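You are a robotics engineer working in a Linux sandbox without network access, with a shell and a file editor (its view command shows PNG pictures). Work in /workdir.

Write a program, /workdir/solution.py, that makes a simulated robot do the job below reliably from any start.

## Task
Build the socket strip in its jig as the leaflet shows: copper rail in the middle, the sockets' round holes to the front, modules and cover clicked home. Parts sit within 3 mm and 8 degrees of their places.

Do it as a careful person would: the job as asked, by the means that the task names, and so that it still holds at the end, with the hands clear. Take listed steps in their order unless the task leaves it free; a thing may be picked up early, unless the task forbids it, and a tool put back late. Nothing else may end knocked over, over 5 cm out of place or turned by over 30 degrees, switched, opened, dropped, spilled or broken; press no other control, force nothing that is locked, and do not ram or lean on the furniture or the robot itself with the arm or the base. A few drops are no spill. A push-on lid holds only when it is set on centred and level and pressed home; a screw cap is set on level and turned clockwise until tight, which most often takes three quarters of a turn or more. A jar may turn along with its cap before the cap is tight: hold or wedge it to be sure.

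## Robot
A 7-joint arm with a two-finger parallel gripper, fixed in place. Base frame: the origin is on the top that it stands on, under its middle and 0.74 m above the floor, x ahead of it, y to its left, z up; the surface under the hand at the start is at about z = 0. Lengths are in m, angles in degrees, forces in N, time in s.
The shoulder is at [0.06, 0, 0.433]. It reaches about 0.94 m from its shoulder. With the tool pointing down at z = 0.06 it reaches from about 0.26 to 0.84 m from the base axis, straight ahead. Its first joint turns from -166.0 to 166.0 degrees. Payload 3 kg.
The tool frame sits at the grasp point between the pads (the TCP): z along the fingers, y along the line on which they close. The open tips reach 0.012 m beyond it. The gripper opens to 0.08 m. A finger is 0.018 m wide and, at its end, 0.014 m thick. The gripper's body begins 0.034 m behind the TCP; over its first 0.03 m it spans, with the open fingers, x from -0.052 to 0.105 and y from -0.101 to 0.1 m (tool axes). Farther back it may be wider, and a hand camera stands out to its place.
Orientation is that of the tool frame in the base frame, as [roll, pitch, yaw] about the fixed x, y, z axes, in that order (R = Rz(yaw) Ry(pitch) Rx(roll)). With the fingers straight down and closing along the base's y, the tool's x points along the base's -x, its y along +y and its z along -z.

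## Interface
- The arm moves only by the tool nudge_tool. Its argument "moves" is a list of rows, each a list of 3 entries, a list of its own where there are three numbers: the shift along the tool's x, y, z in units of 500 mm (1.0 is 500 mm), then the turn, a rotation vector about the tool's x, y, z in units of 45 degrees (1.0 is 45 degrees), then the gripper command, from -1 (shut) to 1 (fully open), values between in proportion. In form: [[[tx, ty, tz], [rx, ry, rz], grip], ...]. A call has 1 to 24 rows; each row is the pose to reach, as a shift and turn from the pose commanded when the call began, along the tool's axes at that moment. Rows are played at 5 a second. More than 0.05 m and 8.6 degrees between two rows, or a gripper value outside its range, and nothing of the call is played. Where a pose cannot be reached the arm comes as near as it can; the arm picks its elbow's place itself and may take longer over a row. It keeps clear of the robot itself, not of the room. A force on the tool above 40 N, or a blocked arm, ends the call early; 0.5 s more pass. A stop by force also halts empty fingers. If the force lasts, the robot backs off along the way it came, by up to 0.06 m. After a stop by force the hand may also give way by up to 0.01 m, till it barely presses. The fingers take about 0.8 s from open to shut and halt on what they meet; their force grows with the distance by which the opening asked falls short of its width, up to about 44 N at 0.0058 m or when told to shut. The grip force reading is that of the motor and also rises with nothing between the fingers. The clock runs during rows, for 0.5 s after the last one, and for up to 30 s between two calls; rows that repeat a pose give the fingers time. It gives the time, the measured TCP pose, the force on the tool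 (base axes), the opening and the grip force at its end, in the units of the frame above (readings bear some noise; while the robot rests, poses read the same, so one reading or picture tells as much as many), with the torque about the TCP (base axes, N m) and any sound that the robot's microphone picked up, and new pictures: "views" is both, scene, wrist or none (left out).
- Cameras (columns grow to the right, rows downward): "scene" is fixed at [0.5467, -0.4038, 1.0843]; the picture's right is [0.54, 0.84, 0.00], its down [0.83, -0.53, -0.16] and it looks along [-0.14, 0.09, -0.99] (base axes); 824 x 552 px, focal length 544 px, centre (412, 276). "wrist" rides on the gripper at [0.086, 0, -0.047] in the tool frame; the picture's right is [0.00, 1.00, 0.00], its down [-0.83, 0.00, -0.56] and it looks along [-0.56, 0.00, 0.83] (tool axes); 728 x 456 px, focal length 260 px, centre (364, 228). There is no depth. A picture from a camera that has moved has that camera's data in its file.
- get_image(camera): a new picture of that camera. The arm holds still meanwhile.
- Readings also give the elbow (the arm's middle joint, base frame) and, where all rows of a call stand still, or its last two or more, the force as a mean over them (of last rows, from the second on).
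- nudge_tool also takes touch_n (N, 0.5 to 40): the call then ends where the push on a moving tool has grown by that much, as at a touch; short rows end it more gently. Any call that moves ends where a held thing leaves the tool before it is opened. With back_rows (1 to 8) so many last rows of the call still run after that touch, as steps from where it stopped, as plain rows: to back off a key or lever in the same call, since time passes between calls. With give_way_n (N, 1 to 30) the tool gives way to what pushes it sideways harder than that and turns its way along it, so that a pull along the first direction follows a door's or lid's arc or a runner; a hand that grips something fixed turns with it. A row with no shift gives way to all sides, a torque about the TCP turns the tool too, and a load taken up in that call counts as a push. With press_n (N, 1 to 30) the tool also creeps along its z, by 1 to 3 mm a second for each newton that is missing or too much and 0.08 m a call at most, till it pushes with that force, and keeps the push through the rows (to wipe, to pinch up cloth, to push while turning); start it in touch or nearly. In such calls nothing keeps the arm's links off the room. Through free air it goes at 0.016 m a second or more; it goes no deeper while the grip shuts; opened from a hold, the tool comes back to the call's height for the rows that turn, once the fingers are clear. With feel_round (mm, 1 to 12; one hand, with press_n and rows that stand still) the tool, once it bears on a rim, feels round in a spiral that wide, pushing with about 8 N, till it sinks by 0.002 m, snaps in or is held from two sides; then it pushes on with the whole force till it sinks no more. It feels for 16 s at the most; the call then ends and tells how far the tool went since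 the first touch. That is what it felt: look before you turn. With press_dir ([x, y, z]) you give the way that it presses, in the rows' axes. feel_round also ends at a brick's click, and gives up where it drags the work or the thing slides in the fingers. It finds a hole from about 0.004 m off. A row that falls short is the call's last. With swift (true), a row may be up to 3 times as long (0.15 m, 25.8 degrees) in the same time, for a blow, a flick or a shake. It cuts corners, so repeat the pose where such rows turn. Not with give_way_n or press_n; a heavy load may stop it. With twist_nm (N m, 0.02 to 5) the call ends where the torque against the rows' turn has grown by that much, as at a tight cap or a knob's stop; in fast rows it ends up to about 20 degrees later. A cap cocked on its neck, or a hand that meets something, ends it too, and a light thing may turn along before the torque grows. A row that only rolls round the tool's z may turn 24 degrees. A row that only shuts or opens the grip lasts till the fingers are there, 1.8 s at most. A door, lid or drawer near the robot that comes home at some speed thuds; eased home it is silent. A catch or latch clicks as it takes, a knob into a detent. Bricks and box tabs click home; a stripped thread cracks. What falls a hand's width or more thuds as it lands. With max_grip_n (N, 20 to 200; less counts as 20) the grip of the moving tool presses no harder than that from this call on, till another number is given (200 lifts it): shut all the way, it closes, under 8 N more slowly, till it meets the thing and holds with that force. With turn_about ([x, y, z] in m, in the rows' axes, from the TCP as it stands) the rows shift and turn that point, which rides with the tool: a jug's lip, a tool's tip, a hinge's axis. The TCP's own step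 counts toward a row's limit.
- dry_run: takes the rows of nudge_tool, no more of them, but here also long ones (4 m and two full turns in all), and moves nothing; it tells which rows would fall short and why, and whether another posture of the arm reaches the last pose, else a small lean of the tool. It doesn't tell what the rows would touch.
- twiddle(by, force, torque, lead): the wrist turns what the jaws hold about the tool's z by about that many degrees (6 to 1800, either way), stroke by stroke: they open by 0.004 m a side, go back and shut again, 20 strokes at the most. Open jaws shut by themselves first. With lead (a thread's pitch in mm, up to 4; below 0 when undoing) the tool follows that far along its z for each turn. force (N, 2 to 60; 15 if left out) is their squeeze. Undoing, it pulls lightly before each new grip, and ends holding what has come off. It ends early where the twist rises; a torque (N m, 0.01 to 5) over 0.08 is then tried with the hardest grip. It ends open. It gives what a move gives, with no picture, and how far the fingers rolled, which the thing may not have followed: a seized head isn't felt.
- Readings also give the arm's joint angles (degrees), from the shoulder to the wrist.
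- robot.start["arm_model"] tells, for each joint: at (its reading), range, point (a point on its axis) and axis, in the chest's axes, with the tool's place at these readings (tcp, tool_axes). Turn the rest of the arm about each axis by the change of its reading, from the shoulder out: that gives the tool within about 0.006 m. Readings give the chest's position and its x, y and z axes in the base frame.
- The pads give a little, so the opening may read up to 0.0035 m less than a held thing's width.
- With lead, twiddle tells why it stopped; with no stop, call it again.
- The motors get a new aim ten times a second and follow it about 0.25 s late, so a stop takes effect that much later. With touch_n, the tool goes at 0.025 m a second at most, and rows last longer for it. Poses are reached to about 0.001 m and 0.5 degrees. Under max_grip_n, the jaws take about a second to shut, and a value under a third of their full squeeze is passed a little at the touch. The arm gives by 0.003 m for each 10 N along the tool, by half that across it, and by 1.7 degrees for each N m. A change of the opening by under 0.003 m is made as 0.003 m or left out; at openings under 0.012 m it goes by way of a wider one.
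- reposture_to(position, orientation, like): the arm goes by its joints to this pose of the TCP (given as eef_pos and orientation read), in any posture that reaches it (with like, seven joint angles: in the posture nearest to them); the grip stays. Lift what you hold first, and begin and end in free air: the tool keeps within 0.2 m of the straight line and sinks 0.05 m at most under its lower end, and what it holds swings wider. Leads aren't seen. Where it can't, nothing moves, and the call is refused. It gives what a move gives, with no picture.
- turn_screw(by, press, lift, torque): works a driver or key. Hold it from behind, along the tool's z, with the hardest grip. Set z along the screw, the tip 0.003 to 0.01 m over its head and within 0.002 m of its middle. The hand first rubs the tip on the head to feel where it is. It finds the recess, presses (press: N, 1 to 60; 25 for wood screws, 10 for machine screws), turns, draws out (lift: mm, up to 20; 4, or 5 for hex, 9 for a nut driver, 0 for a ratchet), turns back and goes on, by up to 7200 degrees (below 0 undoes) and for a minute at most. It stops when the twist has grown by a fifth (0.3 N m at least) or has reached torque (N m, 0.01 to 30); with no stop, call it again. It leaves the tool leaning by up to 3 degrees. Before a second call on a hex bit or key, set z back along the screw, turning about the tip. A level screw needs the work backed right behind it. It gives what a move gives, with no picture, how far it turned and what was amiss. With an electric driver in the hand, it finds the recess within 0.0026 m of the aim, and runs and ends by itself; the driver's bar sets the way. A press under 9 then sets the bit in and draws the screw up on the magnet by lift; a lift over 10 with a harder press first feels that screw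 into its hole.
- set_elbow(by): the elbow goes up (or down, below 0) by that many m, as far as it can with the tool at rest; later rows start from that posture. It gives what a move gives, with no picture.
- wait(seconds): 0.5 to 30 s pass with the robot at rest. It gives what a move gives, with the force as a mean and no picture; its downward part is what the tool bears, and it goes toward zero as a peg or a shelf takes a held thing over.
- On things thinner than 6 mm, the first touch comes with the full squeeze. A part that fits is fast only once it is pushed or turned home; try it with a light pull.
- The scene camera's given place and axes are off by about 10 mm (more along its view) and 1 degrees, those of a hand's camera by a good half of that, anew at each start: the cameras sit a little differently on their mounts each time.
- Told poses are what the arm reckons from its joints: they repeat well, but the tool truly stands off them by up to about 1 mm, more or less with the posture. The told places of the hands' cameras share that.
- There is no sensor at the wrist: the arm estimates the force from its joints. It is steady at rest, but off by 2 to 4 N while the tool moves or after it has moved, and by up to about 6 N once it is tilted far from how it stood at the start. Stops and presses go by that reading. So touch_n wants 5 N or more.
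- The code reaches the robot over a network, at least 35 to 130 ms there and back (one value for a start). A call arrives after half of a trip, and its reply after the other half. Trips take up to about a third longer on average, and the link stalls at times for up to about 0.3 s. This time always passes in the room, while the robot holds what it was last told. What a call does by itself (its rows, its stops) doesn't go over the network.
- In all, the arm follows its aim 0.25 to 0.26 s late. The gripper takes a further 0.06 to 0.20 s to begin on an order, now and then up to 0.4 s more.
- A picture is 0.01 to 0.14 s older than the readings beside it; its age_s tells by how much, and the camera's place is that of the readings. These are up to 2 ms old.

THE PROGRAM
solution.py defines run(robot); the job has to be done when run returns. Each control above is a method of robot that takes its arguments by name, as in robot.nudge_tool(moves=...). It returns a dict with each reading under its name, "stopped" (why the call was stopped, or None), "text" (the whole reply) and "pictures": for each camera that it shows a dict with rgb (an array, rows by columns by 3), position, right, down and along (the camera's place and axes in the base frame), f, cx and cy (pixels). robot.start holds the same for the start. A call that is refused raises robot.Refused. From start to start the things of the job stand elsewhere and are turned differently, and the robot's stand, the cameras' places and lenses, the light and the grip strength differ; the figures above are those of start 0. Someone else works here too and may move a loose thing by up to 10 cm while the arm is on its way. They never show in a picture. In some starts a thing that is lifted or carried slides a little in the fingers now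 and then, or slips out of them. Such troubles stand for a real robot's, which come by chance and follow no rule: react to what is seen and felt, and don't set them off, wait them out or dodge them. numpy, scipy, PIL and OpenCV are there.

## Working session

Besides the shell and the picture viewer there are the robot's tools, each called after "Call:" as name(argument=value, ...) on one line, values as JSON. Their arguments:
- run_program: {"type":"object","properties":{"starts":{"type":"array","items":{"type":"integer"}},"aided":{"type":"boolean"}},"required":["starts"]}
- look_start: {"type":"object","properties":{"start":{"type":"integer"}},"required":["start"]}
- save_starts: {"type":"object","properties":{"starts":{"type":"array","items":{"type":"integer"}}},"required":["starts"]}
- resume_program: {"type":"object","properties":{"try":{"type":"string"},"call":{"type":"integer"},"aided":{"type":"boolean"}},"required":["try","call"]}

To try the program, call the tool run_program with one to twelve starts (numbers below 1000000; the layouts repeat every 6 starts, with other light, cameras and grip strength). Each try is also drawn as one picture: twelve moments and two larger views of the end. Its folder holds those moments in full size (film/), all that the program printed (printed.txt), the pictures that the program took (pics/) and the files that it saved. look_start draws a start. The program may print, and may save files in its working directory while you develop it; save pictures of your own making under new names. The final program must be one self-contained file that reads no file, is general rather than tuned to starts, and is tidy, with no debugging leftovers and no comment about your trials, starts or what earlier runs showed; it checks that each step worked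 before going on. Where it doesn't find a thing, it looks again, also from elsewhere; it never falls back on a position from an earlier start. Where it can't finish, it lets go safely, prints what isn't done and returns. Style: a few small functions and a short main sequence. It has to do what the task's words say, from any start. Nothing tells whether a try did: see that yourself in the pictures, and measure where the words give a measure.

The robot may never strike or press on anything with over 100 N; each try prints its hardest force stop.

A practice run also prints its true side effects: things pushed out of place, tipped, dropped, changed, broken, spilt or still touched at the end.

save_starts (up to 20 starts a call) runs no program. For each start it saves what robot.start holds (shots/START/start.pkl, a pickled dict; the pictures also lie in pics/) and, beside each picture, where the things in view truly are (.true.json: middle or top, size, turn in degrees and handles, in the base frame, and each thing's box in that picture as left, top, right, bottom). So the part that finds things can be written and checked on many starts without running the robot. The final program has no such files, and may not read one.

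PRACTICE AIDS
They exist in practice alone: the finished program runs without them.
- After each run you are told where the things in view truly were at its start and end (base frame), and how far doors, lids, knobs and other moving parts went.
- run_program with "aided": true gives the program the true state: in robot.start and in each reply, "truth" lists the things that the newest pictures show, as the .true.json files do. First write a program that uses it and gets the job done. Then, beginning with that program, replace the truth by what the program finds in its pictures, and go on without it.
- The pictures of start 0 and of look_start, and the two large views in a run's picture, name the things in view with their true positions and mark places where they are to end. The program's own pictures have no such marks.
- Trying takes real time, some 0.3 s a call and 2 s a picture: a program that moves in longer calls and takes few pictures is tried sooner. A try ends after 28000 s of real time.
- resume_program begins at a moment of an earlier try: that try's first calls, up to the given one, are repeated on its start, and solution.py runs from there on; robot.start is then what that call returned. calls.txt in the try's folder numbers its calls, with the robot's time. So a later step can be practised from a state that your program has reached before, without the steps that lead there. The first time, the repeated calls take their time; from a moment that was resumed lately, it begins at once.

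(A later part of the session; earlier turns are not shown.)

Call:
run_program(starts=[4], aided=true)

```text
start 4: the program ran to its end; ended at 30 s after 30 calls; force stops 0; side effects: none; picture: runs/003_start4/film.png
truly, at the start (base frame, m): bottom shell middle [0.27, -0.303, 0.007], turned -7.0 degrees; brass rail middle [0.45, -0.08, 0.013], turned 0.0 degrees; copper rail middle [0.45, -0.05, 0.013], turned 0.0 degrees; brass rail middle [0.45, -0.11, 0.013], turned 0.0 degrees; cord boot middle [0.792, -0.145, 0.014], turned -26.0 degrees; socket module middle [0.188, -0.172, 0.018], turned -6.0 degrees; socket module middle [0.062, -0.205, 0.018], turned 24.0 degrees; socket module middle [0.263, -0.073, 0.018], turned 0.0 degrees; socket module middle [0.192, -0.013, 0.018], turned 29.0 degrees; switch module middle [0.718, -0.191, 0.019], turned 8.0 degrees; breaker module middle [0.719, -0.135, 0.02], turned 15.0 degrees; charger module middle [0.659, -0.081, 0.018], turned -24.0 degrees; surge module middle [0.726, -0.069, 0.018], turned -30.0 degrees; strip cover middle [0.706, -0.313, 0.016], turned 8.0 degrees; leaflet middle [0.494, 0.119, 0.133], turned -16.0 degrees
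truly, at the end (base frame, m): bottom shell middle [0.27, -0.303, 0.007], turned -7.0 degrees; brass rail middle [0.45, -0.08, 0.013], turned 0.0 degrees; copper rail middle [0.45, -0.05, 0.013], turned 0.0 degrees; brass rail middle [0.45, -0.11, 0.013], turned 0.0 degrees; cord boot middle [0.792, -0.145, 0.014], turned -26.0 degrees; socket module middle [0.188, -0.172, 0.018], turned -6.0 degrees; socket module middle [0.062, -0.205, 0.018], turned 24.0 degrees; socket module middle [0.263, -0.073, 0.018], turned 0.0 degrees; socket module middle [0.192, -0.013, 0.018], turned 29.0 degrees; switch module middle [0.718, -0.191, 0.019], turned 8.0 degrees; breaker module middle [0.719, -0.135, 0.02], turned 15.0 degrees; charger module middle [0.659, -0.081, 0.018], turned -24.0 degrees; surge module middle [0.726, -0.069, 0.018], turned -30.0 degrees; strip cover middle [0.706, -0.313, 0.016], turned 8.0 degrees; leaflet middle [0.494, 0.119, 0.133], turned -16.0 degrees
-105.9] [ 0.448  -0.0415  0.2516] [6.5, -6.8, -14.4, 158.2, 17.7, 28.1, -97.6]
time_s: 5.9
eef_pos: [0.4483, -0.0419, 0.2516]
orientation: [180.0, 10.0, -105.9]
wrist_force: [-1.3, -0.4, 3.3]
mean force: [-1.39, -0.25, 2.62]
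wrist_torque: [0.15, -0.27, -0.1]
width: 0.08
grip_force: 0.1
joint angles: [6.5, -6.8, -14.4, 158.2, 17.7, 28.1, -97.6]
elbow: [0.104, -0.0161, 0.7561]
joints allow a turn about the tool's z of: [220.0, -110.0]
chest position: [-0.0001, 0.0001, 0.4331]
chest axes: [[1.0, 0.0, 0.0], [0.0, 1.0, 0.0], [0.0, 0.0, 1.0]]
leaf_0 [0.3717, 0.1642, 0.2771] [180.0, 10.0, -105.9] [0.3716 0.1638 0.2769] [21.4, -19.5, 7.0, 167.8, 21.9, 26.2, -65.2]
leaf_1 [0.4535, 0.1399, 0.2766] [180.0, 10.0, -105.9] [0.4533 0.1403 0.2769] [17.0, -7.7, 1.9, 155.7, 18.6, 27.6, -71.4]
leaf_2 [0.5402, 0.1153, 0.277] [179.9, 10.0, -105.9] [0.5398 0.1155 0.2769] [13.7, 3.7, -1.4, 141.1, 17.2, 31.7, -76.1]
leaf_3 [0.6212, 0.092, 0.2771] [180.0, 10.0, -105.9] [0.6215 0.0921 0.2769] [10.7, 14.3, -2.9, 125.6, 16.5, 37.2, -79.1]
leaf_4 [0.6117, 0.059, 0.2164] [180.0, 10.0, -105.9] [0.6119 0.0585 0.2163] [7.1, 19.9, -1.9, 128.3, 20.4, 29.8, -86.3]
leaf_5 [0.5303, 0.0818, 0.2167] [180.0, 10.0, -105.9] [0.5302 0.0819 0.2163] [8.9, 10.4, 0.9, 143.8, 23.1, 23.1, -85.4]
leaf_6 [0.4439, 0.1065, 0.217] [180.0, 10.0, -105.9] [0.4437 0.1067 0.2163] [11.8, 0.6, 5.2, 158.4, 28.7, 17.6, -84.3]
leaf_7 [0.3616, 0.1297, 0.2161] [180.0, 10.0, -105.9] [0.3619 0.1301 0.2163] [18.4, -8.7, 9.9, 170.5, 38.5, 14.0, -83.0]
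leaf_8 [0.3541, 0.1011, 0.1649] [180.0, 10.0, -105.9] [0.3537 0.1013 0.1643] [22.7, 4.8, 6.9, 166.0, 72.1, 6.8, -116.1]
leaf_9 [0.4355, 0.0778, 0.1646] [180.0, 10.0, -105.9] [0.4354 0.0779 0.1643] [19.1, 10.4, -2.0, 156.7, 50.1, 11.5, -106.1]
leaf_10 [0.5219, 0.0532, 0.1646] [179.9, 10.0, -105.9] [0.5219 0.053  0.1643] [16.8, 18.2, -7.8, 143.1, 38.9, 18.5, -101.6]
leaf_11 [0.6036, 0.0294, 0.1646] [180.0, 10.0, -105.9] [0.6036 0.0296 0.1643] [15.8, 26.8, -12.1, 127.8, 34.8, 26.5, -100.3]
time_s: 29.5
eef_pos: [0.4999, -0.1501, 0.3503]
orientation: [-179.9, 10.1, -105.9]
wrist_force: [-1.3, 2.7, 1.0]
wrist_torque: [-0.3, -0.16, -0.22]
width: 0.08
grip_force: 0.1
joint angles: [5.7, -8.2, -27.2, 139.9, 8.5, 48.5, -101.1]
elbow: [0.0911, -0.0348, 0.7559]
joints allow a turn about the tool's z of: [220.0, -110.0]
chest position: [-0.0001, 0.0001, 0.4331]
chest axes: [[1.0, 0.0, 0.0], [0.0, 1.0, 0.0], [0.0, 0.0, 1.0]]
dict_keys(['stopped', 'text', 'taken', 'truth', 'pictures']) taken
```

```bash
cd /workdir/runs/003_start4; ls . pics; cat calls.txt | head -20; python3 -c "
import pickle,cv2,numpy as np
ims=[pickle.load(open(f'{n}.pkl','rb'))['pic']['rgb'] for n in ['leaf_all','leaf_1','leaf_5','leaf_10']]
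cv2.imwrite('/tmp/a.png',np.vstack([np.hstack(ims[:2]),np.hstack(ims[2:])])[:,:,::-1])
"
```

```text
.:
calls.txt
film
film.png
leaf_0.pkl
leaf_1.pkl
leaf_10.pkl
leaf_11.pkl
leaf_2.pkl
leaf_3.pkl
leaf_4.pkl
leaf_5.pkl
leaf_6.pkl
leaf_7.pkl
leaf_8.pkl
leaf_9.pkl
leaf_all.pkl
pics
printed.txt
solution.py

pics:
000_scene.json
000_scene.png
000_wrist.json
000_wrist.png
005_wrist.json
005_wrist.png
007_wrist.json
007_wrist.png
009_wrist.json
009_wrist.png
012_wrist.json
012_wrist.png
014_wrist.json
014_wrist.png
016_wrist.json
016_wrist.png
019_wrist.json
019_wrist.png
021_wrist.json
021_wrist.png
023_wrist.json
023_wrist.png
026_wrist.json
026_wrist.png
028_wrist.json
028_wrist.png
030_wrist.json
030_wrist.png
033_wrist.json
033_wrist.png
035_scene.json
035_scene.png
1 3.0 s nudge_tool
2 4.1 s nudge_tool
3 5.9 s nudge_tool
4 6.0 s get_image
5 8.3 s nudge_tool
6 8.4 s get_image
7 10.0 s nudge_tool
8 10.2 s get_image
9 11.8 s nudge_tool
10 11.9 s get_image
11 13.6 s nudge_tool
12 13.7 s get_image
13 15.2 s nudge_tool
14 15.3 s get_image
15 17.0 s nudge_tool
16 17.1 s get_image
17 18.7 s nudge_tool
18 18.9 s get_image
19 20.5 s nudge_tool
20 20.6 s get_image
```

View /tmp/a.png

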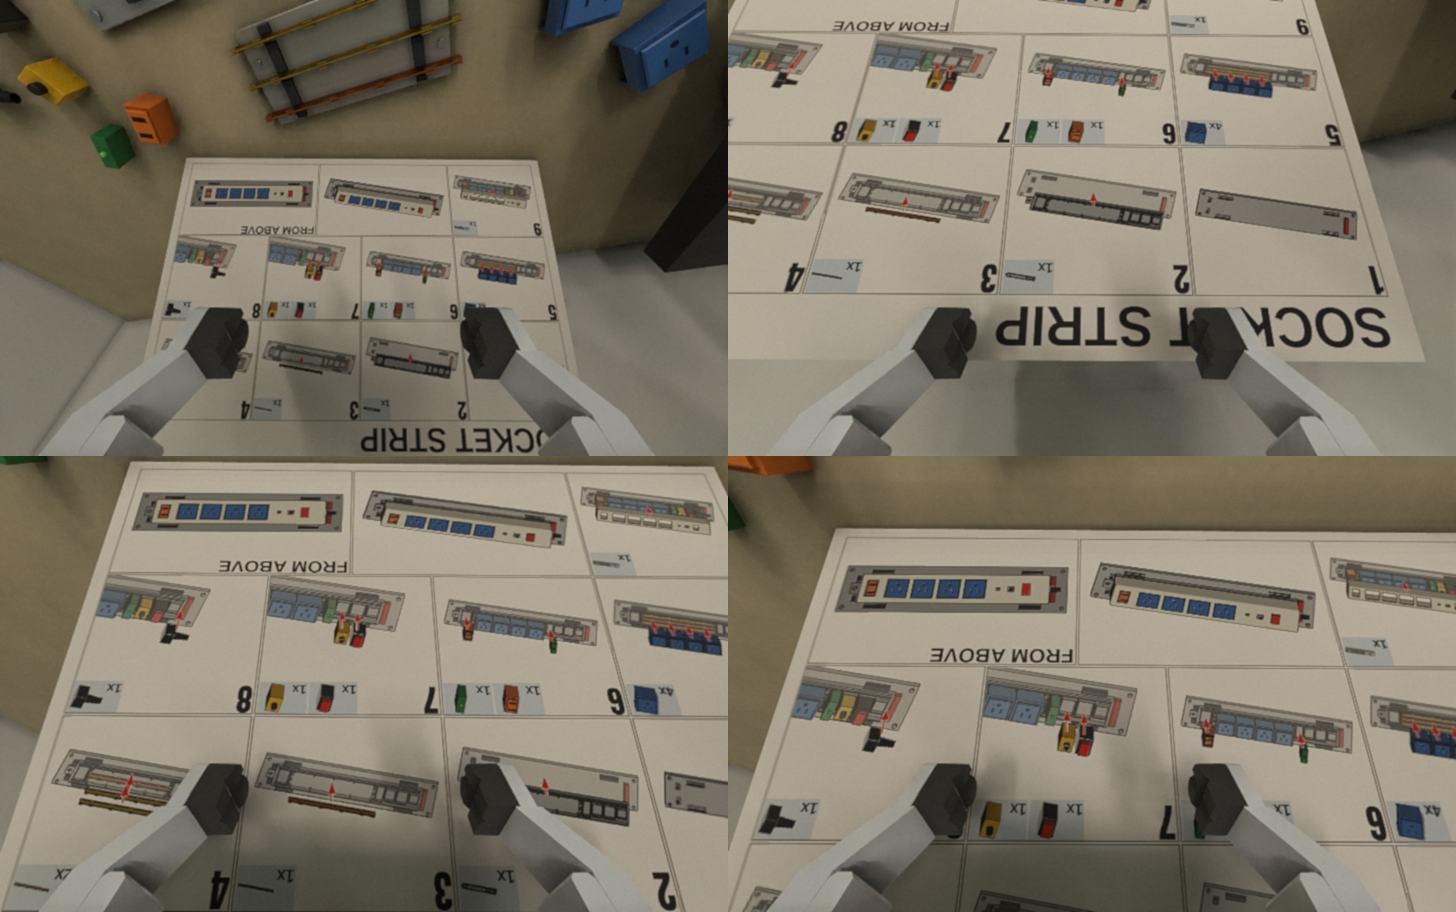

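```bash
cd /workdir/runs/003_start4; python3 -c "
import pickle,cv2,numpy as np
L=lambda n: pickle.load(open(f'{n}.pkl','rb'))['pic']['rgb']
def crop(n,x0,y0,x1,y1,W=800,H=400):
    im=L(n)[y0:y1,x0:x1][::-1,::-1]
    return cv2.resize(im,(W,H),interpolation=cv2.INTER_CUBIC)
ims=[cv2.rotate(L(f'leaf_{i}'),cv2.ROTATE_180) for i in (0,3,8,11)]
cv2.imwrite('/tmp/b.png',np.vstack([np.hstack(ims[:2]),np.hstack(ims[2:])])[:,:,::-1])
a=[crop('leaf_10',100,70,360,200),crop('leaf_10',350,70,610,200),crop('leaf_10',40,200,240,300),crop('leaf_10',240,205,440,305),crop('leaf_10',440,215,640,315),crop('leaf_5',40,270,240,370)]
cv2.imwrite('/tmp/a.png',np.vstack([np.hstack(a[:2]),np.hstack(a[2:4]),np.hstack(a[4:])])[:,:,::-1])
"
```

```text
(no output)
```

View /tmp/a.png

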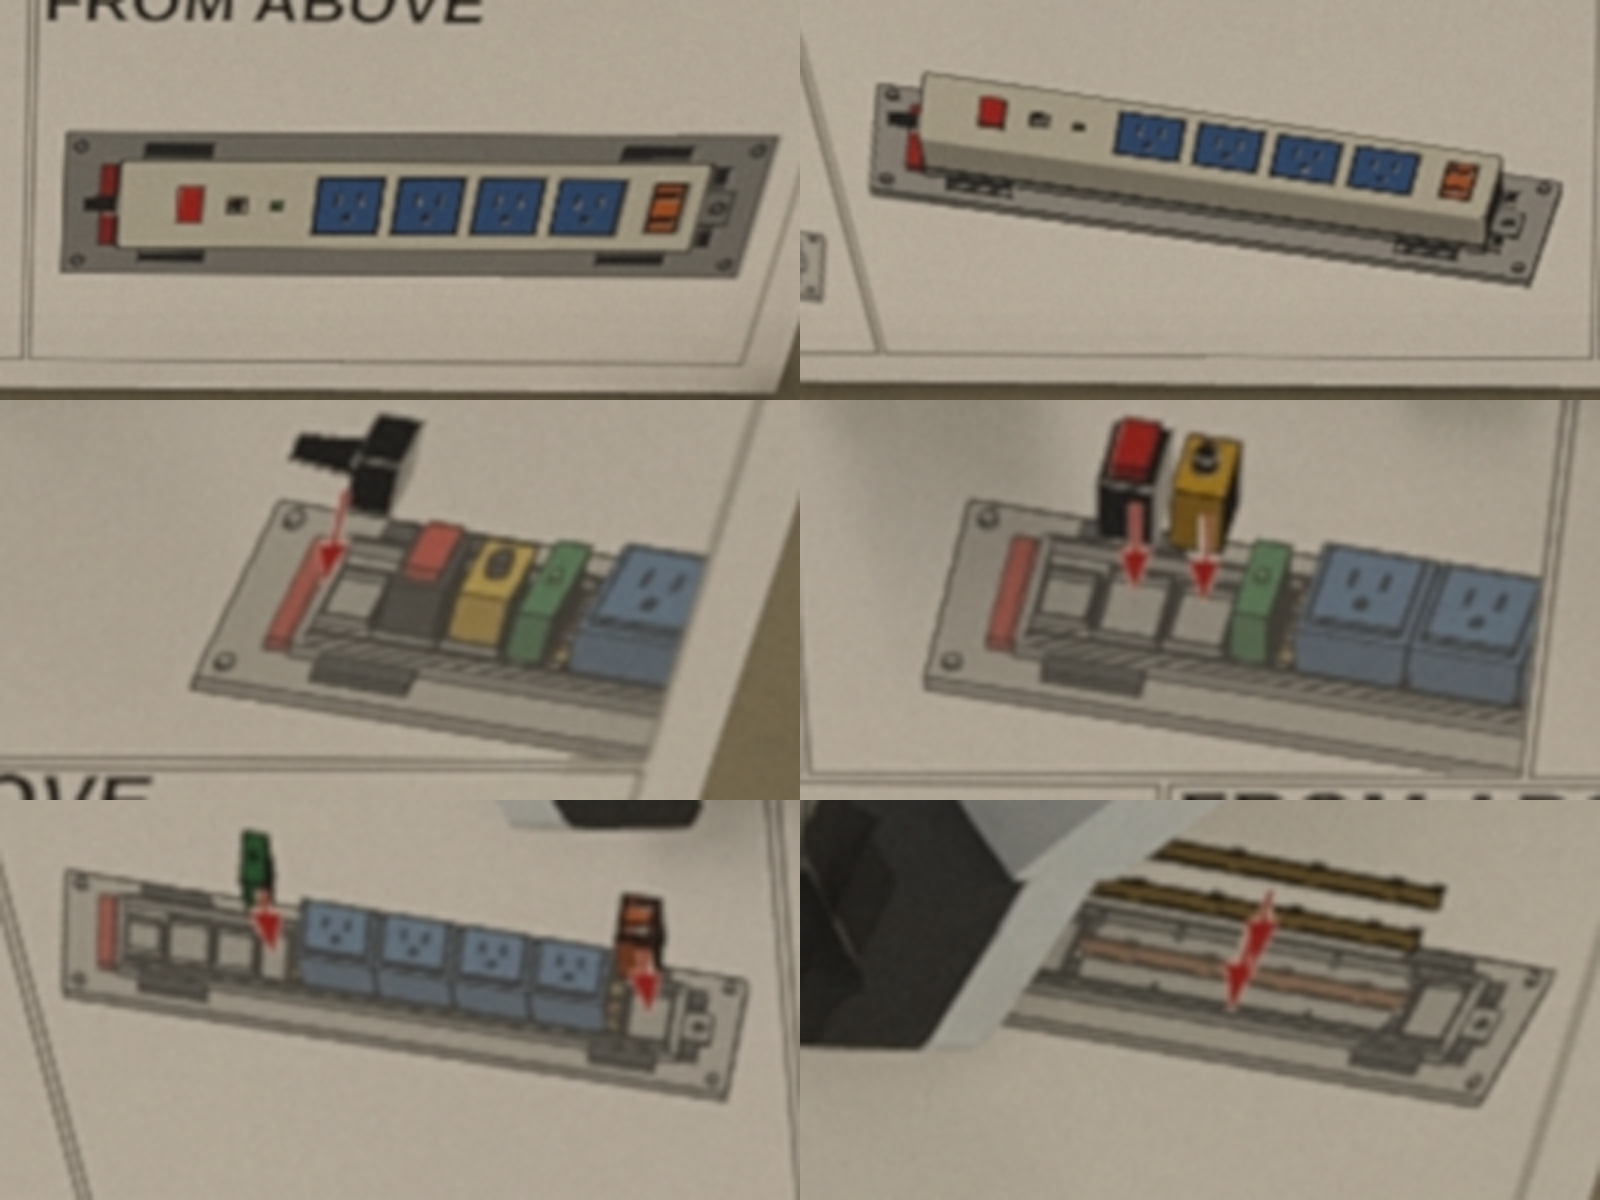

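View /tmp/b.png

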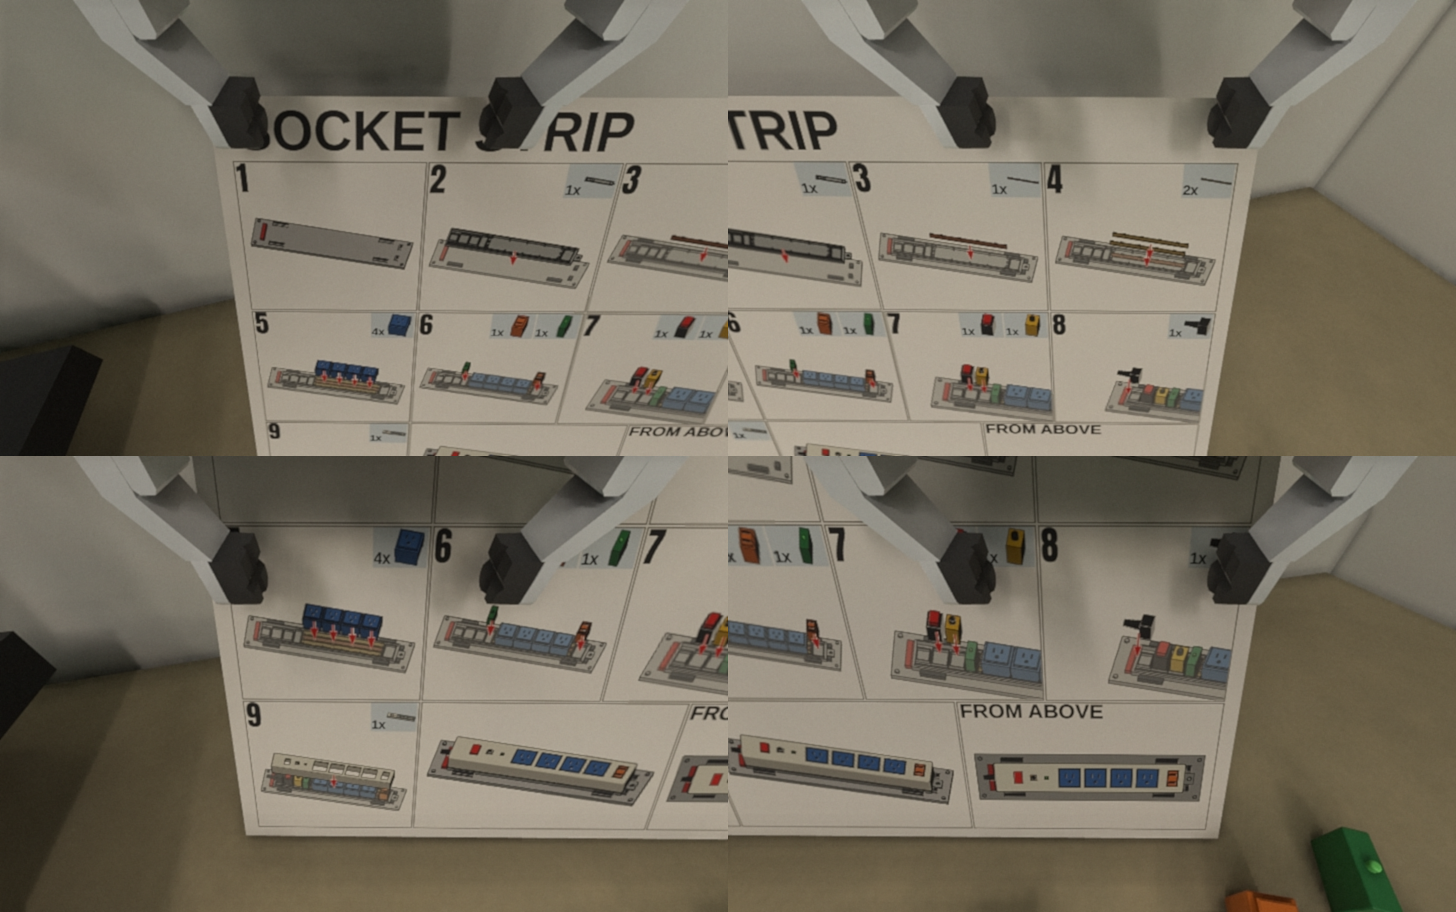

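```bash
cd /workdir && cat > dev/xlib.py <<'EOF'
import numpy as np, pickle
from scipy.spatial.transform import Rotation as Rot
CAM_P = np.array([0.086, 0, -0.047])
CAM_R = np.array([[0,1,0],[-0.8268,0,-0.5625],[-0.5625,0,0.8268]]).T
def rz(a): return Rot.from_euler('z', a, degrees=True).as_matrix()
def down(yaw, tilt=0.0):
    """tool x points along heading yaw; tilt turns about the tool's y"""
    return rz(yaw) @ np.diag([1.,-1,-1]) @ Rot.from_euler('y', tilt, degrees=True).as_matrix()
class Arm:
    def __init__(s, robot):
        s.r = robot; s.last = robot.start; s.grip = s.last['width']/0.04-1; s.grip=min(s.grip,1); s.sync(); s.n=0
    def meas(s):
        return np.array(s.last['eef_pos']), Rot.from_euler('xyz', s.last['orientation'], degrees=True).as_matrix()
    def sync(s):
        s.p, s.R = s.meas()
        j = s.last['joint angles']; h = np.degrees(np.arctan2(s.R[1,0], s.R[0,0]))
        g = 180 + j[0] + j[2] - j[6]
        s.h = h + 360*round((g-h)/360); s.t = np.degrees(np.arcsin(s.R[2,0]))
    def go(s, p=None, h=None, t=None, w=None, step=0.04, hold=0, **kw):
        p = s.p if p is None else np.array(p, float); h = s.h if h is None else h; t = s.t if t is None else t
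        if w is not None: s.grip = float(np.clip(w/0.04-1, -1, 1))
        n = max(1, int(np.ceil(max(np.linalg.norm(p-s.p)/step, np.hypot(h-s.h, t-s.t)/7.5))))
        path = [(s.p+(p-s.p)*k/n, s.h+(h-s.h)*k/n, s.t+(t-s.t)*k/n) for k in range(1,n+1)]
        path += [path[-1]]*hold
        while path:
            part, path = path[:20], path[20:]
            rows = [[list(s.R.T@(q-s.p)/0.5), list(Rot.from_matrix(s.R.T@down(a,b)).as_rotvec(degrees=True)/45), s.grip] for q,a,b in part]
            s.last = s.r.nudge_tool(moves=rows, **kw)
            if s.last['stopped']:
                print('STOP', s.last['stopped']); s.sync(); return s.last
            s.p, s.h, s.t = part[-1]; s.R = down(s.h, s.t)
        return s.last
    def view(s, target, h, t=0, dist=0.12, off=0, name=None):
        """put target at dist along the ray that is off degrees above the camera's axis"""
        R = down(h,t); ray = R@CAM_R@[0,-np.sin(np.radians(off)),np.cos(np.radians(off))]
        s.go(np.array(target)-ray*dist-R@CAM_P, h, t, hold=2)
        return s.shot(name)
    def shot(s, name=None, cam='wrist'):
        r = s.r.get_image(camera=cam)
        pic = r['pictures'][cam]
        if name:
            pickle.dump({'pic':pic,'pos':s.last['eef_pos'],'ori':s.last['orientation'],'width':s.last['width'],'joints':s.last['joint angles'],'truth':r.get('truth')}, open(name+'.pkl','wb'))
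            print(name, s.last['eef_pos'], s.last['orientation'], np.round(s.p,4), round(s.h,1), s.last['joint angles'])
        return pic
EOF
python3 - <<'EOF'
import pickle,numpy as np
import sys; sys.path.insert(0,'dev')
from xlib import *
print(down(180,34)@CAM_R)
p=pickle.load(open('shots/4/start.pkl','rb'))['pictures']['scene']
def bp(u,v,z):
    d=p['along']+p['right']*(u-p['cx'])/p['f']+p['down']*(v-p['cy'])/p['f']
    return p['position']+d*(z-p['position'][2])/d[2]
for uv in [(362,241),(608,312),(592,373),(341,294),(369,271),(321,236)]: print(bp(*uv,0.005))
for s in range(3):
    st=pickle.load(open(f'shots/{s}/start.pkl','rb')); w=st['pictures']['wrist']
    R=Rot.from_euler('xyz',st['orientation'],degrees=True).as_matrix()
    print(R.T@(w['position']-st['eef_pos']), (R.T@np.array([w['right'],w['down'],w['along']]).T).T.round(4).tolist())
EOF
```

```text
[[ 1.22464680e-16  9.99994273e-01  3.99294197e-03]
 [ 1.00000000e+00 -1.22463979e-16 -4.88994361e-19]
 [ 0.00000000e+00  3.99294197e-03 -9.99994273e-01]]
[ 0.23472954 -0.17232098  0.005     ]
[ 0.63782576 -0.1542929   0.005     ]
[ 0.63897219 -0.25657406  0.005     ]
[ 0.23713835 -0.26834835  0.005     ]
[ 0.26429591 -0.21712929  0.005     ]
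[ 0.16906871 -0.18674939  0.005     ]
[ 0.08460057 -0.00025234 -0.0474    ] [[-0.0015, 1.0, -0.0009], [-0.8268, -0.0018, -0.5625], [-0.5625, -0.0002, 0.8268]]
[ 0.0849      0.00018325 -0.04769975] [[0.0005, 1.0, 0.0008], [-0.8271, 0.0009, -0.5621], [-0.5621, -0.0003, 0.8271]]
[ 0.08709969  0.00016946 -0.04730037] [[-0.0019, 1.0, -0.0029], [-0.8271, -0.0032, -0.5621], [-0.5621, 0.0014, 0.8271]]
```

```bash
cd /workdir && cat > dev/e2.py <<'EOF'
def run(robot):
    a = Arm(robot)
    a.go([0.5,-0.2,0.3], w=0.08)
    k=[0]
    def V(tag,*args,**kw):
        a.view(*args, name=f'v{k[0]:03d}_{tag}', **kw); k[0]+=1
    # jig, straight down and oblique
    for h in (90,270):
        a.go([0.45,-0.2,0.2],h,0)
        V('jig',[0.45,-0.2,0],h,34,0.24)
        for x in (0.29,0.45,0.61):
            V('jig',[x,-0.2,0],h,34,0.135)
        for x in (0.61,0.29):
            V('jig',[x,-0.2,0],h,0,0.125,12)
        V('rack',[0.45,-0.08,0.01],h,34 if h==90 else 15,0.15)
    a.go([0.45,-0.2,0.2],270,0)
    for x in (0.37,0.45,0.53):
        V('rack',[x,-0.08,0.013],270,0,0.11,12)
    V('rack',[0.45,-0.11,0.013],270,-20,0.14,0)
    a.go([0.45,-0.2,0.2],180,0)
    V('rack',[0.36,-0.08,0.013],180,0,0.11,12)
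    V('jig',[0.29,-0.2,0],180,0,0.125,12)
    V('jig',[0.61,-0.2,0],180,0,0.125,12)
    # shell
    c=np.array([0.27,-0.303,0.007]); e=rz(-7)[:,0]
    for h in (83,263):
        a.go([0.3,-0.3,0.2],h,0)
        for u in (-0.12,0,0.12):
            V('shell',c+e*u,h,34,0.125)
        for u in (0.15,0.075,0,-0.07,-0.13):
            V('shell',c+e*u,h,0,0.095,18)
    a.go([0.3,-0.3,0.2],173,0)
    for u in (-0.14,-0.07,0.05,0.13):
        V('shell',c+e*u,173,0,0.095,18)
    # cover
    c=np.array([0.706,-0.313,0.031]); e=rz(8)[:,0]
    a.go([0.6,-0.3,0.2],188,0)
    V('cover',c-e*0.15,188,0,0.12,10)
    V('cover',c-e*0.168-[0,0,0.015],188,-20,0.15,10)
    for h in (98,278):
        a.go([0.6,-0.3,0.2],h,0)
        for u in (-0.11,0.0,0.09):
            V('cover',c+e*u,h,25,0.13,9)
        for u in (0.09,-0.11):
            V('cover',c+e*u,h,0,0.12,5)
    # modules
    for tag,c,y in (('switch',[0.718,-0.191,0.03],8),('breaker',[0.719,-0.135,0.03],15),('charger',[0.659,-0.081,0.03],-24),('surge',[0.726,-0.069,0.03],-30),('boot',[0.792,-0.145,0.02],-26),('socket',[0.188,-0.172,0.03],-6)):
        a.go(a.p+[0,0,0.08])
        if tag=='socket': a.go([0.4,-0.25,0.2])
        for h,t,d,o in ((y+270,0,0.11,10),(y+180,0,0.10,30),(y+180,-15,0.135,0),(y+90,0,0.11,10)):
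            V(tag,c,h,t,d,o)
    a.go([0.45,-0.25,0.3],180,0)
EOF
cat dev/xlib.py dev/e2.py > solution.py
```

```text
(no output)
```

Call:
run_program(starts=[4], aided=true)

```text
start 4: the program ran to its end; ended at 246 s after 181 calls; force stops 0; side effects: none; picture: runs/004_start4/film.png
truly, at the start (base frame, m): bottom shell middle [0.27, -0.303, 0.007], turned -7.0 degrees; brass rail middle [0.45, -0.08, 0.013], turned 0.0 degrees; copper rail middle [0.45, -0.05, 0.013], turned 0.0 degrees; brass rail middle [0.45, -0.11, 0.013], turned 0.0 degrees; cord boot middle [0.792, -0.145, 0.014], turned -26.0 degrees; socket module middle [0.188, -0.172, 0.018], turned -6.0 degrees; socket module middle [0.062, -0.205, 0.018], turned 24.0 degrees; socket module middle [0.263, -0.073, 0.018], turned 0.0 degrees; socket module middle [0.192, -0.013, 0.018], turned 29.0 degrees; switch module middle [0.718, -0.191, 0.019], turned 8.0 degrees; breaker module middle [0.719, -0.135, 0.02], turned 15.0 degrees; charger module middle [0.659, -0.081, 0.018], turned -24.0 degrees; surge module middle [0.726, -0.069, 0.018], turned -30.0 degrees; strip cover middle [0.706, -0.313, 0.016], turned 8.0 degrees; leaflet middle [0.494, 0.119, 0.133], turned -16.0 degrees
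truly, at the end (base frame, m): bottom shell middle [0.27, -0.303, 0.007], turned -7.0 degrees; brass rail middle [0.45, -0.08, 0.013], turned 0.0 degrees; copper rail middle [0.45, -0.05, 0.013], turned 0.0 degrees; brass rail middle [0.45, -0.11, 0.013], turned 0.0 degrees; cord boot middle [0.792, -0.145, 0.014], turned -26.0 degrees; socket module middle [0.188, -0.172, 0.018], turned -6.0 degrees; socket module middle [0.062, -0.205, 0.018], turned 24.0 degrees; socket module middle [0.263, -0.073, 0.018], turned 0.0 degrees; socket module middle [0.192, -0.013, 0.018], turned 29.0 degrees; switch module middle [0.718, -0.191, 0.019], turned 8.0 degrees; breaker module middle [0.719, -0.135, 0.02], turned 15.0 degrees; charger module middle [0.659, -0.081, 0.018], turned -24.0 degrees; surge module middle [0.726, -0.069, 0.018], turned -30.0 degrees; strip cover middle [0.706, -0.313, 0.016], turned 8.0 degrees
63.8, 46.5, 98.6, -62.3, 47.6, 7.8]
v059_breaker [0.5994, -0.1524, 0.0946] [-179.9, 14.7, -164.9] [ 0.7122 -0.1368  0.095 ] 195.0 [-68.8, 54.7, 43.3, 120.4, -78.3, 22.1, 17.8]
v060_breaker [0.6169, -0.1897, 0.0828] [180.0, 0.1, 105.1] [ 0.7296 -0.1745  0.0833] 105.0 [-57.8, 52.9, 37.3, 110.5, -54.9, 36.3, 90.6]
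v061_charger [0.5624, -0.0595, 0.0832] [-179.9, 0.0, -114.2] [ 0.6756 -0.0437  0.0833] 246.0 [-65.8, 57.5, 51.9, 124.7, -77.7, 42.7, -23.8]
v062_charger [0.6176, -0.1286, 0.0823] [-180.0, -0.2, 156.1] [ 0.7308 -0.113   0.0827] 156.0 [-60.2, 56.9, 45.2, 112.6, -64.8, 41.1, 50.6]
v063_charger [0.5393, -0.0939, 0.0949] [180.0, 14.9, 156.2] [ 0.6526 -0.0782  0.095 ] 156.0 [-59.9, 43.3, 38.2, 131.4, -99.5, 22.9, 87.6]
v064_charger [0.5294, -0.1348, 0.0831] [-180.0, 0.0, 66.0] [ 0.6424 -0.1183  0.0833] 66.0 [-31.9, 34.8, 11.2, 133.6, -28.1, 13.6, 118.7]
v065_surge [0.6335, -0.0493, 0.0836] [180.0, -0.2, -119.8] [ 0.7464 -0.0336  0.0833] 240.0 [-42.5, 50.3, 35.0, 113.4, -53.0, 33.8, -30.8]
v066_surge [0.6806, -0.124, 0.0828] [-180.0, -0.1, 150.0] [ 0.7941 -0.1083  0.0827] 150.0 [-32.9, 50.7, 21.6, 102.5, -31.4, 33.0, 38.3]
v067_surge [0.607, -0.0809, 0.0949] [180.0, 15.2, 150.0] [ 0.7199 -0.0655  0.095 ] 150.0 [-10.5, 37.9, -3.7, 125.9, -52.1, 2.7, 68.6]
v068_surge [0.5924, -0.1204, 0.0832] [-180.0, -0.1, 59.9] [ 0.7056 -0.1044  0.0833] 60.0 [-11.5, 38.3, -1.0, 123.7, 2.3, 18.0, 105.6]
v069_boot [0.6971, -0.1235, 0.0729] [179.8, -0.2, -115.9] [ 0.8099 -0.1083  0.0733] 244.0 [-35.9, 55.7, 26.2, 97.0, -38.0, 36.8, -52.3]
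v070_boot [0.7493, -0.1949, 0.0729] [179.9, -0.1, 154.0] [ 0.8627 -0.1795  0.0727] 154.0 [-25.1, 61.3, 11.6, 78.5, -15.2, 41.8, 18.0]
v071_boot [0.6728, -0.1577, 0.0846] [-179.8, 15.1, 153.9] [ 0.7857 -0.1419  0.085 ] 154.0 [-16.9, 46.0, 0.2, 112.8, -23.3, 7.0, 32.2]
v072_boot [0.6615, -0.1976, 0.0731] [-180.0, 0.0, 64.0] [ 0.7741 -0.1817  0.0733] 64.0 [-10.8, 49.0, -7.1, 103.1, 11.2, 28.6, 90.6]
v073_socket [0.1377, -0.1812, 0.1158] [179.9, 0.2, -152.4] [ 0.1923 -0.1314  0.0833] 264.0 [-2.0, 20.5, -36.0, 169.5, 117.0, 13.6, -181.4]
v074_socket [0.1377, -0.2694, 0.1157] [-179.9, 0.2, 117.4] [ 0.2662 -0.1802  0.0827] 174.0 [-24.2, 21.4, -28.8, 161.3, 92.3, 10.0, -81.1]
v075_socket [0.1108, -0.2173, 0.1241] [-180.0, 10.6, 117.7] [ 0.181  -0.1713  0.095 ] 174.0 [-12.9, 18.1, -42.5, 167.4, 137.5, 15.5, -128.2]
v076_socket [0.0771, -0.2409, 0.1124] [-175.4, 0.0, 27.4] [ 0.1837 -0.2126  0.0833] 84.0 [-92.4, 25.0, 20.7, 152.8, 130.6, -12.5, -51.5]
```

```bash
cd /workdir/runs/004_start4; cut -c1-170 printed.txt | head -64
```

```text
v000_jig [0.4507, -0.2443, 0.1536] [179.7, -33.9, 90.0] [ 0.45   -0.2441  0.1529] 90.0 [-30.4, 27.1, -9.2, 126.7, 36.9, 56.1, 21.5]
v001_jig [0.2902, -0.2446, 0.0486] [-179.9, -33.9, 89.8] [ 0.29   -0.2445  0.0479] 90.0 [-39.6, 35.8, -10.6, 139.2, 43.2, 42.0, -1.3]
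v002_jig [0.4506, -0.2445, 0.0482] [-179.9, -33.9, 89.9] [ 0.45   -0.2445  0.0479] 90.0 [-32.2, 42.9, -6.2, 120.0, 42.3, 48.6, 15.3]
v003_jig [0.61, -0.2444, 0.0479] [-179.9, -34.1, 90.0] [ 0.61   -0.2445  0.0479] 90.0 [-27.3, 56.4, -4.1, 90.9, 38.8, 58.6, 31.5]
v004_jig [0.6108, -0.2386, 0.069] [-179.9, 0.2, 90.0] [ 0.61   -0.2387  0.0687] 90.0 [-4.0, 48.1, -17.8, 109.5, 29.5, 27.0, 47.2]
v005_jig [0.2904, -0.2395, 0.0689] [-179.9, 0.2, 90.0] [ 0.29   -0.2387  0.0687] 90.0 [-49.2, 30.4, 12.0, 157.2, 41.6, -9.4, 10.0]
v006_rack [0.4505, -0.1244, 0.0736] [-179.8, -34.0, 90.2] [ 0.45   -0.1244  0.0729] 90.0 [-39.0, 34.1, 12.6, 135.7, 41.7, 35.3, 22.9]
v007_jig [0.4505, -0.1564, 0.1533] [179.8, -34.0, -89.7] [ 0.45   -0.1559  0.1529] 270.0 [-19.4, 17.0, 2.8, 146.3, -81.5, 33.6, -30.7]
v008_jig [0.2907, -0.1561, 0.0481] [179.9, -34.0, -89.7] [ 0.29   -0.1555  0.0479] 270.0 [-22.1, 31.6, -1.8, 155.3, -123.0, 36.4, 11.0]
v009_jig [0.4503, -0.1558, 0.0479] [179.8, -34.0, -89.7] [ 0.45   -0.1555  0.0479] 270.0 [-19.1, 36.6, 2.2, 136.0, -96.1, 33.8, -13.8]
v010_jig [0.6099, -0.1557, 0.048] [179.8, -33.9, -89.7] [ 0.61   -0.1555  0.0479] 270.0 [-17.7, 47.8, 7.0, 110.7, -74.6, 39.8, -36.5]
v011_jig [0.6101, -0.1614, 0.0687] [179.9, 0.2, -89.9] [ 0.61   -0.1613  0.0687] 270.0 [-47.5, 49.2, 27.8, 113.6, -46.6, 28.9, -75.7]
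v012_jig [0.2901, -0.1614, 0.0691] [-180.0, 0.1, -89.9] [ 0.29   -0.1613  0.0687] 270.0 [-57.2, 31.1, 5.0, 150.4, -115.9, 2.8, -27.1]
v013_rack [0.4501, -0.0581, 0.0841] [180.0, -15.1, -90.0] [ 0.45   -0.0585  0.084 ] 270.0 [-34.1, 30.1, 20.1, 143.3, -82.3, 24.6, -26.3]
v014_rack [0.3703, -0.0359, 0.068] [179.9, -0.1, -90.1] [ 0.37   -0.0356  0.0678] 270.0 [-31.2, 31.6, 7.5, 149.4, -99.9, 4.1, -14.8]
v015_rack [0.45, -0.0358, 0.0677] [179.9, 0.0, -90.1] [ 0.45   -0.0356  0.0678] 270.0 [-33.3, 34.2, 15.0, 143.6, -69.1, 9.0, -41.9]
v016_rack [0.5302, -0.0356, 0.0679] [179.9, 0.0, -90.1] [ 0.53   -0.0356  0.0678] 270.0 [-36.6, 40.0, 23.4, 132.2, -56.1, 18.0, -53.4]
v017_rack [0.4502, -0.1269, 0.0803] [-179.8, 19.9, -89.7] [ 0.45   -0.1267  0.0801] 270.0 [-78.6, 45.2, 41.9, 141.5, -41.0, 21.2, -92.3]
v018_rack [0.4048, -0.0806, 0.068] [180.0, -0.1, -179.8] [ 0.4044 -0.08    0.0678] 180.0 [-15.2, 30.7, -7.5, 153.2, -46.2, -5.2, 24.2]
v019_jig [0.329, -0.2002, 0.0686] [180.0, -0.1, -179.8] [ 0.3287 -0.2     0.0687] 180.0 [-34.1, 31.0, -13.5, 154.4, -55.5, -8.3, 9.3]
v020_jig [0.6491, -0.2001, 0.0688] [180.0, -0.1, -179.9] [ 0.6487 -0.2     0.0687] 180.0 [-40.6, 51.4, 21.2, 104.0, -33.4, 31.0, 2.3]
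v021_shell [0.1455, -0.3326, 0.0449] [-179.7, -33.9, 82.9] [ 0.1455 -0.3326  0.0449] 83.0 [-83.8, 36.7, 4.2, 136.8, 10.8, 39.7, 7.0]
v022_shell [0.2654, -0.3471, 0.0451] [-179.7, -33.9, 82.9] [ 0.2646 -0.3472  0.0449] 83.0 [-76.4, 40.6, 10.3, 128.0, 14.0, 42.7, 17.4]
v023_shell [0.3842, -0.362, 0.045] [-179.7, -33.9, 82.8] [ 0.3837 -0.3618  0.0449] 83.0 [-68.8, 47.2, 13.9, 114.0, 14.7, 47.5, 27.6]
v024_shell [0.4121, -0.3808, 0.0508] [179.9, -0.1, 82.9] [ 0.4116 -0.3803  0.0512] 83.0 [-44.7, 41.2, -1.6, 126.8, 5.9, 12.1, 45.4]
v025_shell [0.3376, -0.3714, 0.0513] [179.9, -0.1, 82.9] [ 0.3372 -0.3711  0.0512] 83.0 [-51.5, 37.6, -0.6, 137.0, 6.0, 5.4, 39.2]
v026_shell [0.2632, -0.3628, 0.0516] [179.9, -0.1, 82.8] [ 0.2628 -0.362   0.0512] 83.0 [-60.3, 35.2, 0.4, 145.4, 4.6, -0.6, 32.6]
v027_shell [0.1933, -0.3541, 0.0518] [179.9, -0.1, 82.9] [ 0.1933 -0.3535  0.0512] 83.0 [-69.7, 34.0, 0.6, 151.5, 1.6, -5.4, 26.4]
v028_shell [0.1342, -0.3465, 0.0509] [179.9, -0.1, 82.9] [ 0.1337 -0.3462  0.0512] 83.0 [-78.2, 33.7, -0.3, 155.1, -2.3, -8.7, 20.9]
v029_shell [0.1564, -0.2442, 0.0453] [179.8, -33.8, -96.7] [ 0.1563 -0.2442  0.0449] 263.0 [-87.2, 33.7, 18.1, 162.3, -151.2, 51.3, -3.5]
v030_shell [0.2757, -0.2589, 0.0449] [179.8, -33.9, -96.7] [ 0.2754 -0.2588  0.0449] 263.0 [-78.5, 37.5, 27.6, 151.3, -129.5, 49.5, -11.6]
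v031_shell [0.3947, -0.2739, 0.0453] [179.8, -33.8, -96.7] [ 0.3945 -0.2734  0.0449] 263.0 [-71.0, 43.9, 32.6, 136.8, -113.3, 50.7, -22.5]
v032_shell [0.4262, -0.2623, 0.0514] [-179.9, -0.2, -96.9] [ 0.4261 -0.2623  0.0512] 263.0 [-85.9, 49.5, 38.0, 131.6, -79.8, 28.5, -63.8]
v033_shell [0.3518, -0.2531, 0.0515] [-179.9, -0.2, -96.9] [ 0.3517 -0.2531  0.0512] 263.0 [-91.6, 44.3, 34.0, 140.5, -89.4, 23.0, -59.7]
v034_shell [0.2771, -0.2442, 0.051] [-179.9, -0.2, -96.9] [ 0.2772 -0.244   0.0512] 263.0 [-97.5, 40.4, 29.1, 147.2, -101.9, 18.8, -55.1]
v035_shell [0.2083, -0.2357, 0.0515] [-179.9, -0.2, -96.9] [ 0.2078 -0.2355  0.0512] 263.0 [-104.7, 37.9, 24.7, 151.6, -114.8, 16.4, -52.2]
v036_shell [0.1482, -0.2283, 0.0517] [-179.9, -0.2, -96.8] [ 0.1482 -0.2282  0.0512] 263.0 [-111.1, 36.1, 20.0, 153.9, -126.1, 14.3, -51.0]
v037_shell [0.1894, -0.2935, 0.0508] [-179.9, -0.1, 172.9] [ 0.1901 -0.2932  0.0512] 173.0 [-92.3, 35.7, 9.4, 145.9, -103.1, 5.8, 25.5]
v038_shell [0.26, -0.3017, 0.0515] [-179.9, -0.2, 173.0] [ 0.2595 -0.3017  0.0512] 173.0 [-85.6, 36.8, 13.7, 143.5, -86.4, 8.3, 18.8]
v039_shell [0.3789, -0.3162, 0.0508] [-180.0, -0.1, 173.0] [ 0.3786 -0.3163  0.0512] 173.0 [-80.4, 42.7, 24.6, 133.0, -67.6, 17.9, 11.8]
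v040_shell [0.4584, -0.3261, 0.0515] [-180.0, -0.2, 173.0] [ 0.458  -0.3261  0.0512] 173.0 [-76.4, 48.6, 29.9, 122.4, -60.7, 25.5, 9.5]
v041_cover [0.5937, -0.3291, 0.0932] [179.9, 0.0, -172.0] [ 0.5939 -0.3288  0.0934] 188.0 [-69.2, 56.3, 39.2, 102.5, -52.5, 41.5, -8.5]
v042_cover [0.5322, -0.3379, 0.1085] [-179.8, 20.1, -171.9] [ 0.532  -0.3375  0.1087] 188.0 [-84.8, 52.0, 39.0, 120.3, -59.7, 12.9, -10.2]
v043_cover [0.6052, -0.3852, 0.0818] [-179.9, -25.1, 97.9] [ 0.6051 -0.3853  0.0821] 98.0 [-62.5, 67.9, 33.1, 72.9, -16.6, 65.4, 48.9]
v044_cover [0.69, -0.3734, 0.0822] [-179.9, -25.0, 97.9] [ 0.714  -0.37    0.0821] 98.0 [-44.5, 87.5, 31.1, 29.1, -13.9, 83.7, 48.4]
v045_cover [0.6899, -0.3733, 0.082] [-179.9, -25.0, 97.9] [ 0.8031 -0.3575  0.0821] 98.0 [-44.4, 87.5, 31.1, 29.0, -13.9, 83.8, 48.4]
v046_cover [0.6863, -0.343, 0.0895] [179.7, -0.2, 98.0] [ 0.7989 -0.3276  0.0887] 98.0 [-44.4, 60.3, 19.7, 80.3, -24.6, 43.5, 65.9]
v047_cover [0.4881, -0.3702, 0.0885] [180.0, -0.1, 98.0] [ 0.6009 -0.3554  0.0887] 98.0 [-61.1, 41.7, 17.5, 118.4, -29.2, 24.1, 61.2]
v048_cover [0.4768, -0.2864, 0.0823] [-179.8, -25.1, -82.1] [ 0.5891 -0.2713  0.0821] 278.0 [-73.8, 43.7, 36.8, 128.7, -104.8, 38.6, -47.9]
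v049_cover [0.5847, -0.2711, 0.0822] [-179.8, -25.1, -82.2] [ 0.698  -0.256   0.0821] 278.0 [-64.1, 52.8, 39.4, 113.2, -94.3, 45.6, -55.5]
v050_cover [0.6742, -0.2594, 0.082] [-179.8, -25.1, -82.2] [ 0.7871 -0.2435  0.0821] 278.0 [-55.4, 61.8, 41.0, 96.4, -88.2, 51.7, -62.5]
v051_cover [0.6789, -0.2891, 0.0885] [-179.8, 0.2, -81.7] [ 0.7913 -0.2733  0.0887] 278.0 [-65.3, 70.9, 50.8, 86.6, -63.5, 54.6, -92.5]
v052_cover [0.4805, -0.3166, 0.0891] [180.0, -0.1, -82.1] [ 0.5933 -0.3012  0.0887] 278.0 [-92.3, 55.8, 50.0, 121.7, -72.6, 41.6, -89.2]
v053_switch [0.5998, -0.1653, 0.0826] [180.0, -0.1, -82.0] [ 0.7123 -0.1505  0.0833] 278.0 [-70.0, 61.1, 51.0, 113.7, -72.1, 45.7, -71.9]
v054_switch [0.6838, -0.1953, 0.0825] [-179.9, -0.3, -172.0] [ 0.7959 -0.1801  0.0827] 188.0 [-55.2, 63.1, 42.7, 94.6, -56.7, 46.7, 5.8]
v055_switch [0.5988, -0.2073, 0.0946] [179.9, 14.8, -172.2] [ 0.7111 -0.192   0.095 ] 188.0 [-68.7, 53.0, 39.0, 118.0, -71.6, 19.3, 16.0]
v056_switch [0.6109, -0.247, 0.0833] [-179.8, 0.3, 97.9] [ 0.7237 -0.2315  0.0833] 98.0 [-56.6, 51.4, 31.5, 107.9, -46.8, 34.5, 87.7]
v057_breaker [0.5959, -0.111, 0.0831] [179.9, -0.2, -74.9] [ 0.7084 -0.0955  0.0833] 285.0 [-67.6, 61.3, 52.6, 117.0, -75.3, 46.3, -71.4]
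v058_breaker [0.6824, -0.13, 0.0826] [-179.8, -0.2, -164.9] [ 0.7949 -0.1147  0.0827] 195.0 [-54.2, 63.8, 46.5, 98.6, -62.3, 47.6, 7.8]
v059_breaker [0.5994, -0.1524, 0.0946] [-179.9, 14.7, -164.9] [ 0.7122 -0.1368  0.095 ] 195.0 [-68.8, 54.7, 43.3, 120.4, -78.3, 22.1, 17.8]
v060_breaker [0.6169, -0.1897, 0.0828] [180.0, 0.1, 105.1] [ 0.7296 -0.1745  0.0833] 105.0 [-57.8, 52.9, 37.3, 110.5, -54.9, 36.3, 90.6]
v061_charger [0.5624, -0.0595, 0.0832] [-179.9, 0.0, -114.2] [ 0.6756 -0.0437  0.0833] 246.0 [-65.8, 57.5, 51.9, 124.7, -77.7, 42.7, -23.8]
v062_charger [0.6176, -0.1286, 0.0823] [-180.0, -0.2, 156.1] [ 0.7308 -0.113   0.0827] 156.0 [-60.2, 56.9, 45.2, 112.6, -64.8, 41.1, 50.6]
v063_charger [0.5393, -0.0939, 0.0949] [180.0, 14.9, 156.2] [ 0.6526 -0.0782  0.095 ] 156.0 [-59.9, 43.3, 38.2, 131.4, -99.5, 22.9, 87.6]
```

```bash
cd /workdir; cat > dev/mont.py <<'EOF'
import sys,pickle,glob,cv2,numpy as np
def mont(files,out='/tmp/a.png',cols=2,scale=1.0):
    ims=[]
    for f in files:
        im=pickle.load(open(f,'rb'))['pic']['rgb'][:,:,::-1].copy() if f.endswith('pkl') else cv2.imread(f)
        if scale!=1: im=cv2.resize(im,None,fx=scale,fy=scale,interpolation=cv2.INTER_CUBIC if scale>1 else cv2.INTER_AREA)
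        cv2.putText(im,f.split('/')[-1][:-4],(5,15),0,0.5,(0,255,255),1); ims.append(im)
    H=max(i.shape[0] for i in ims); W=max(i.shape[1] for i in ims)
    ims=[np.pad(i,((0,H-i.shape[0]),(0,W-i.shape[1]),(0,0))) for i in ims]
    while len(ims)%cols: ims.append(np.zeros_like(ims[0]))
    cv2.imwrite(out,np.vstack([np.hstack(ims[i:i+cols]) for i in range(0,len(ims),cols)]))
if __name__=='__main__':
    d=sys.argv[1]; out=sys.argv[2]
    mont([glob.glob(f'{d}/v{int(k):03d}*.pkl')[0] for k in sys.argv[3:]],out)
EOF
python3 dev/mont.py runs/004_start4 /tmp/a.png 0 1 4 5 6 15;python3 dev/mont.py runs/004_start4 /tmp/b.png 21 23 24 27 37 40
```

```text
(no output)
```

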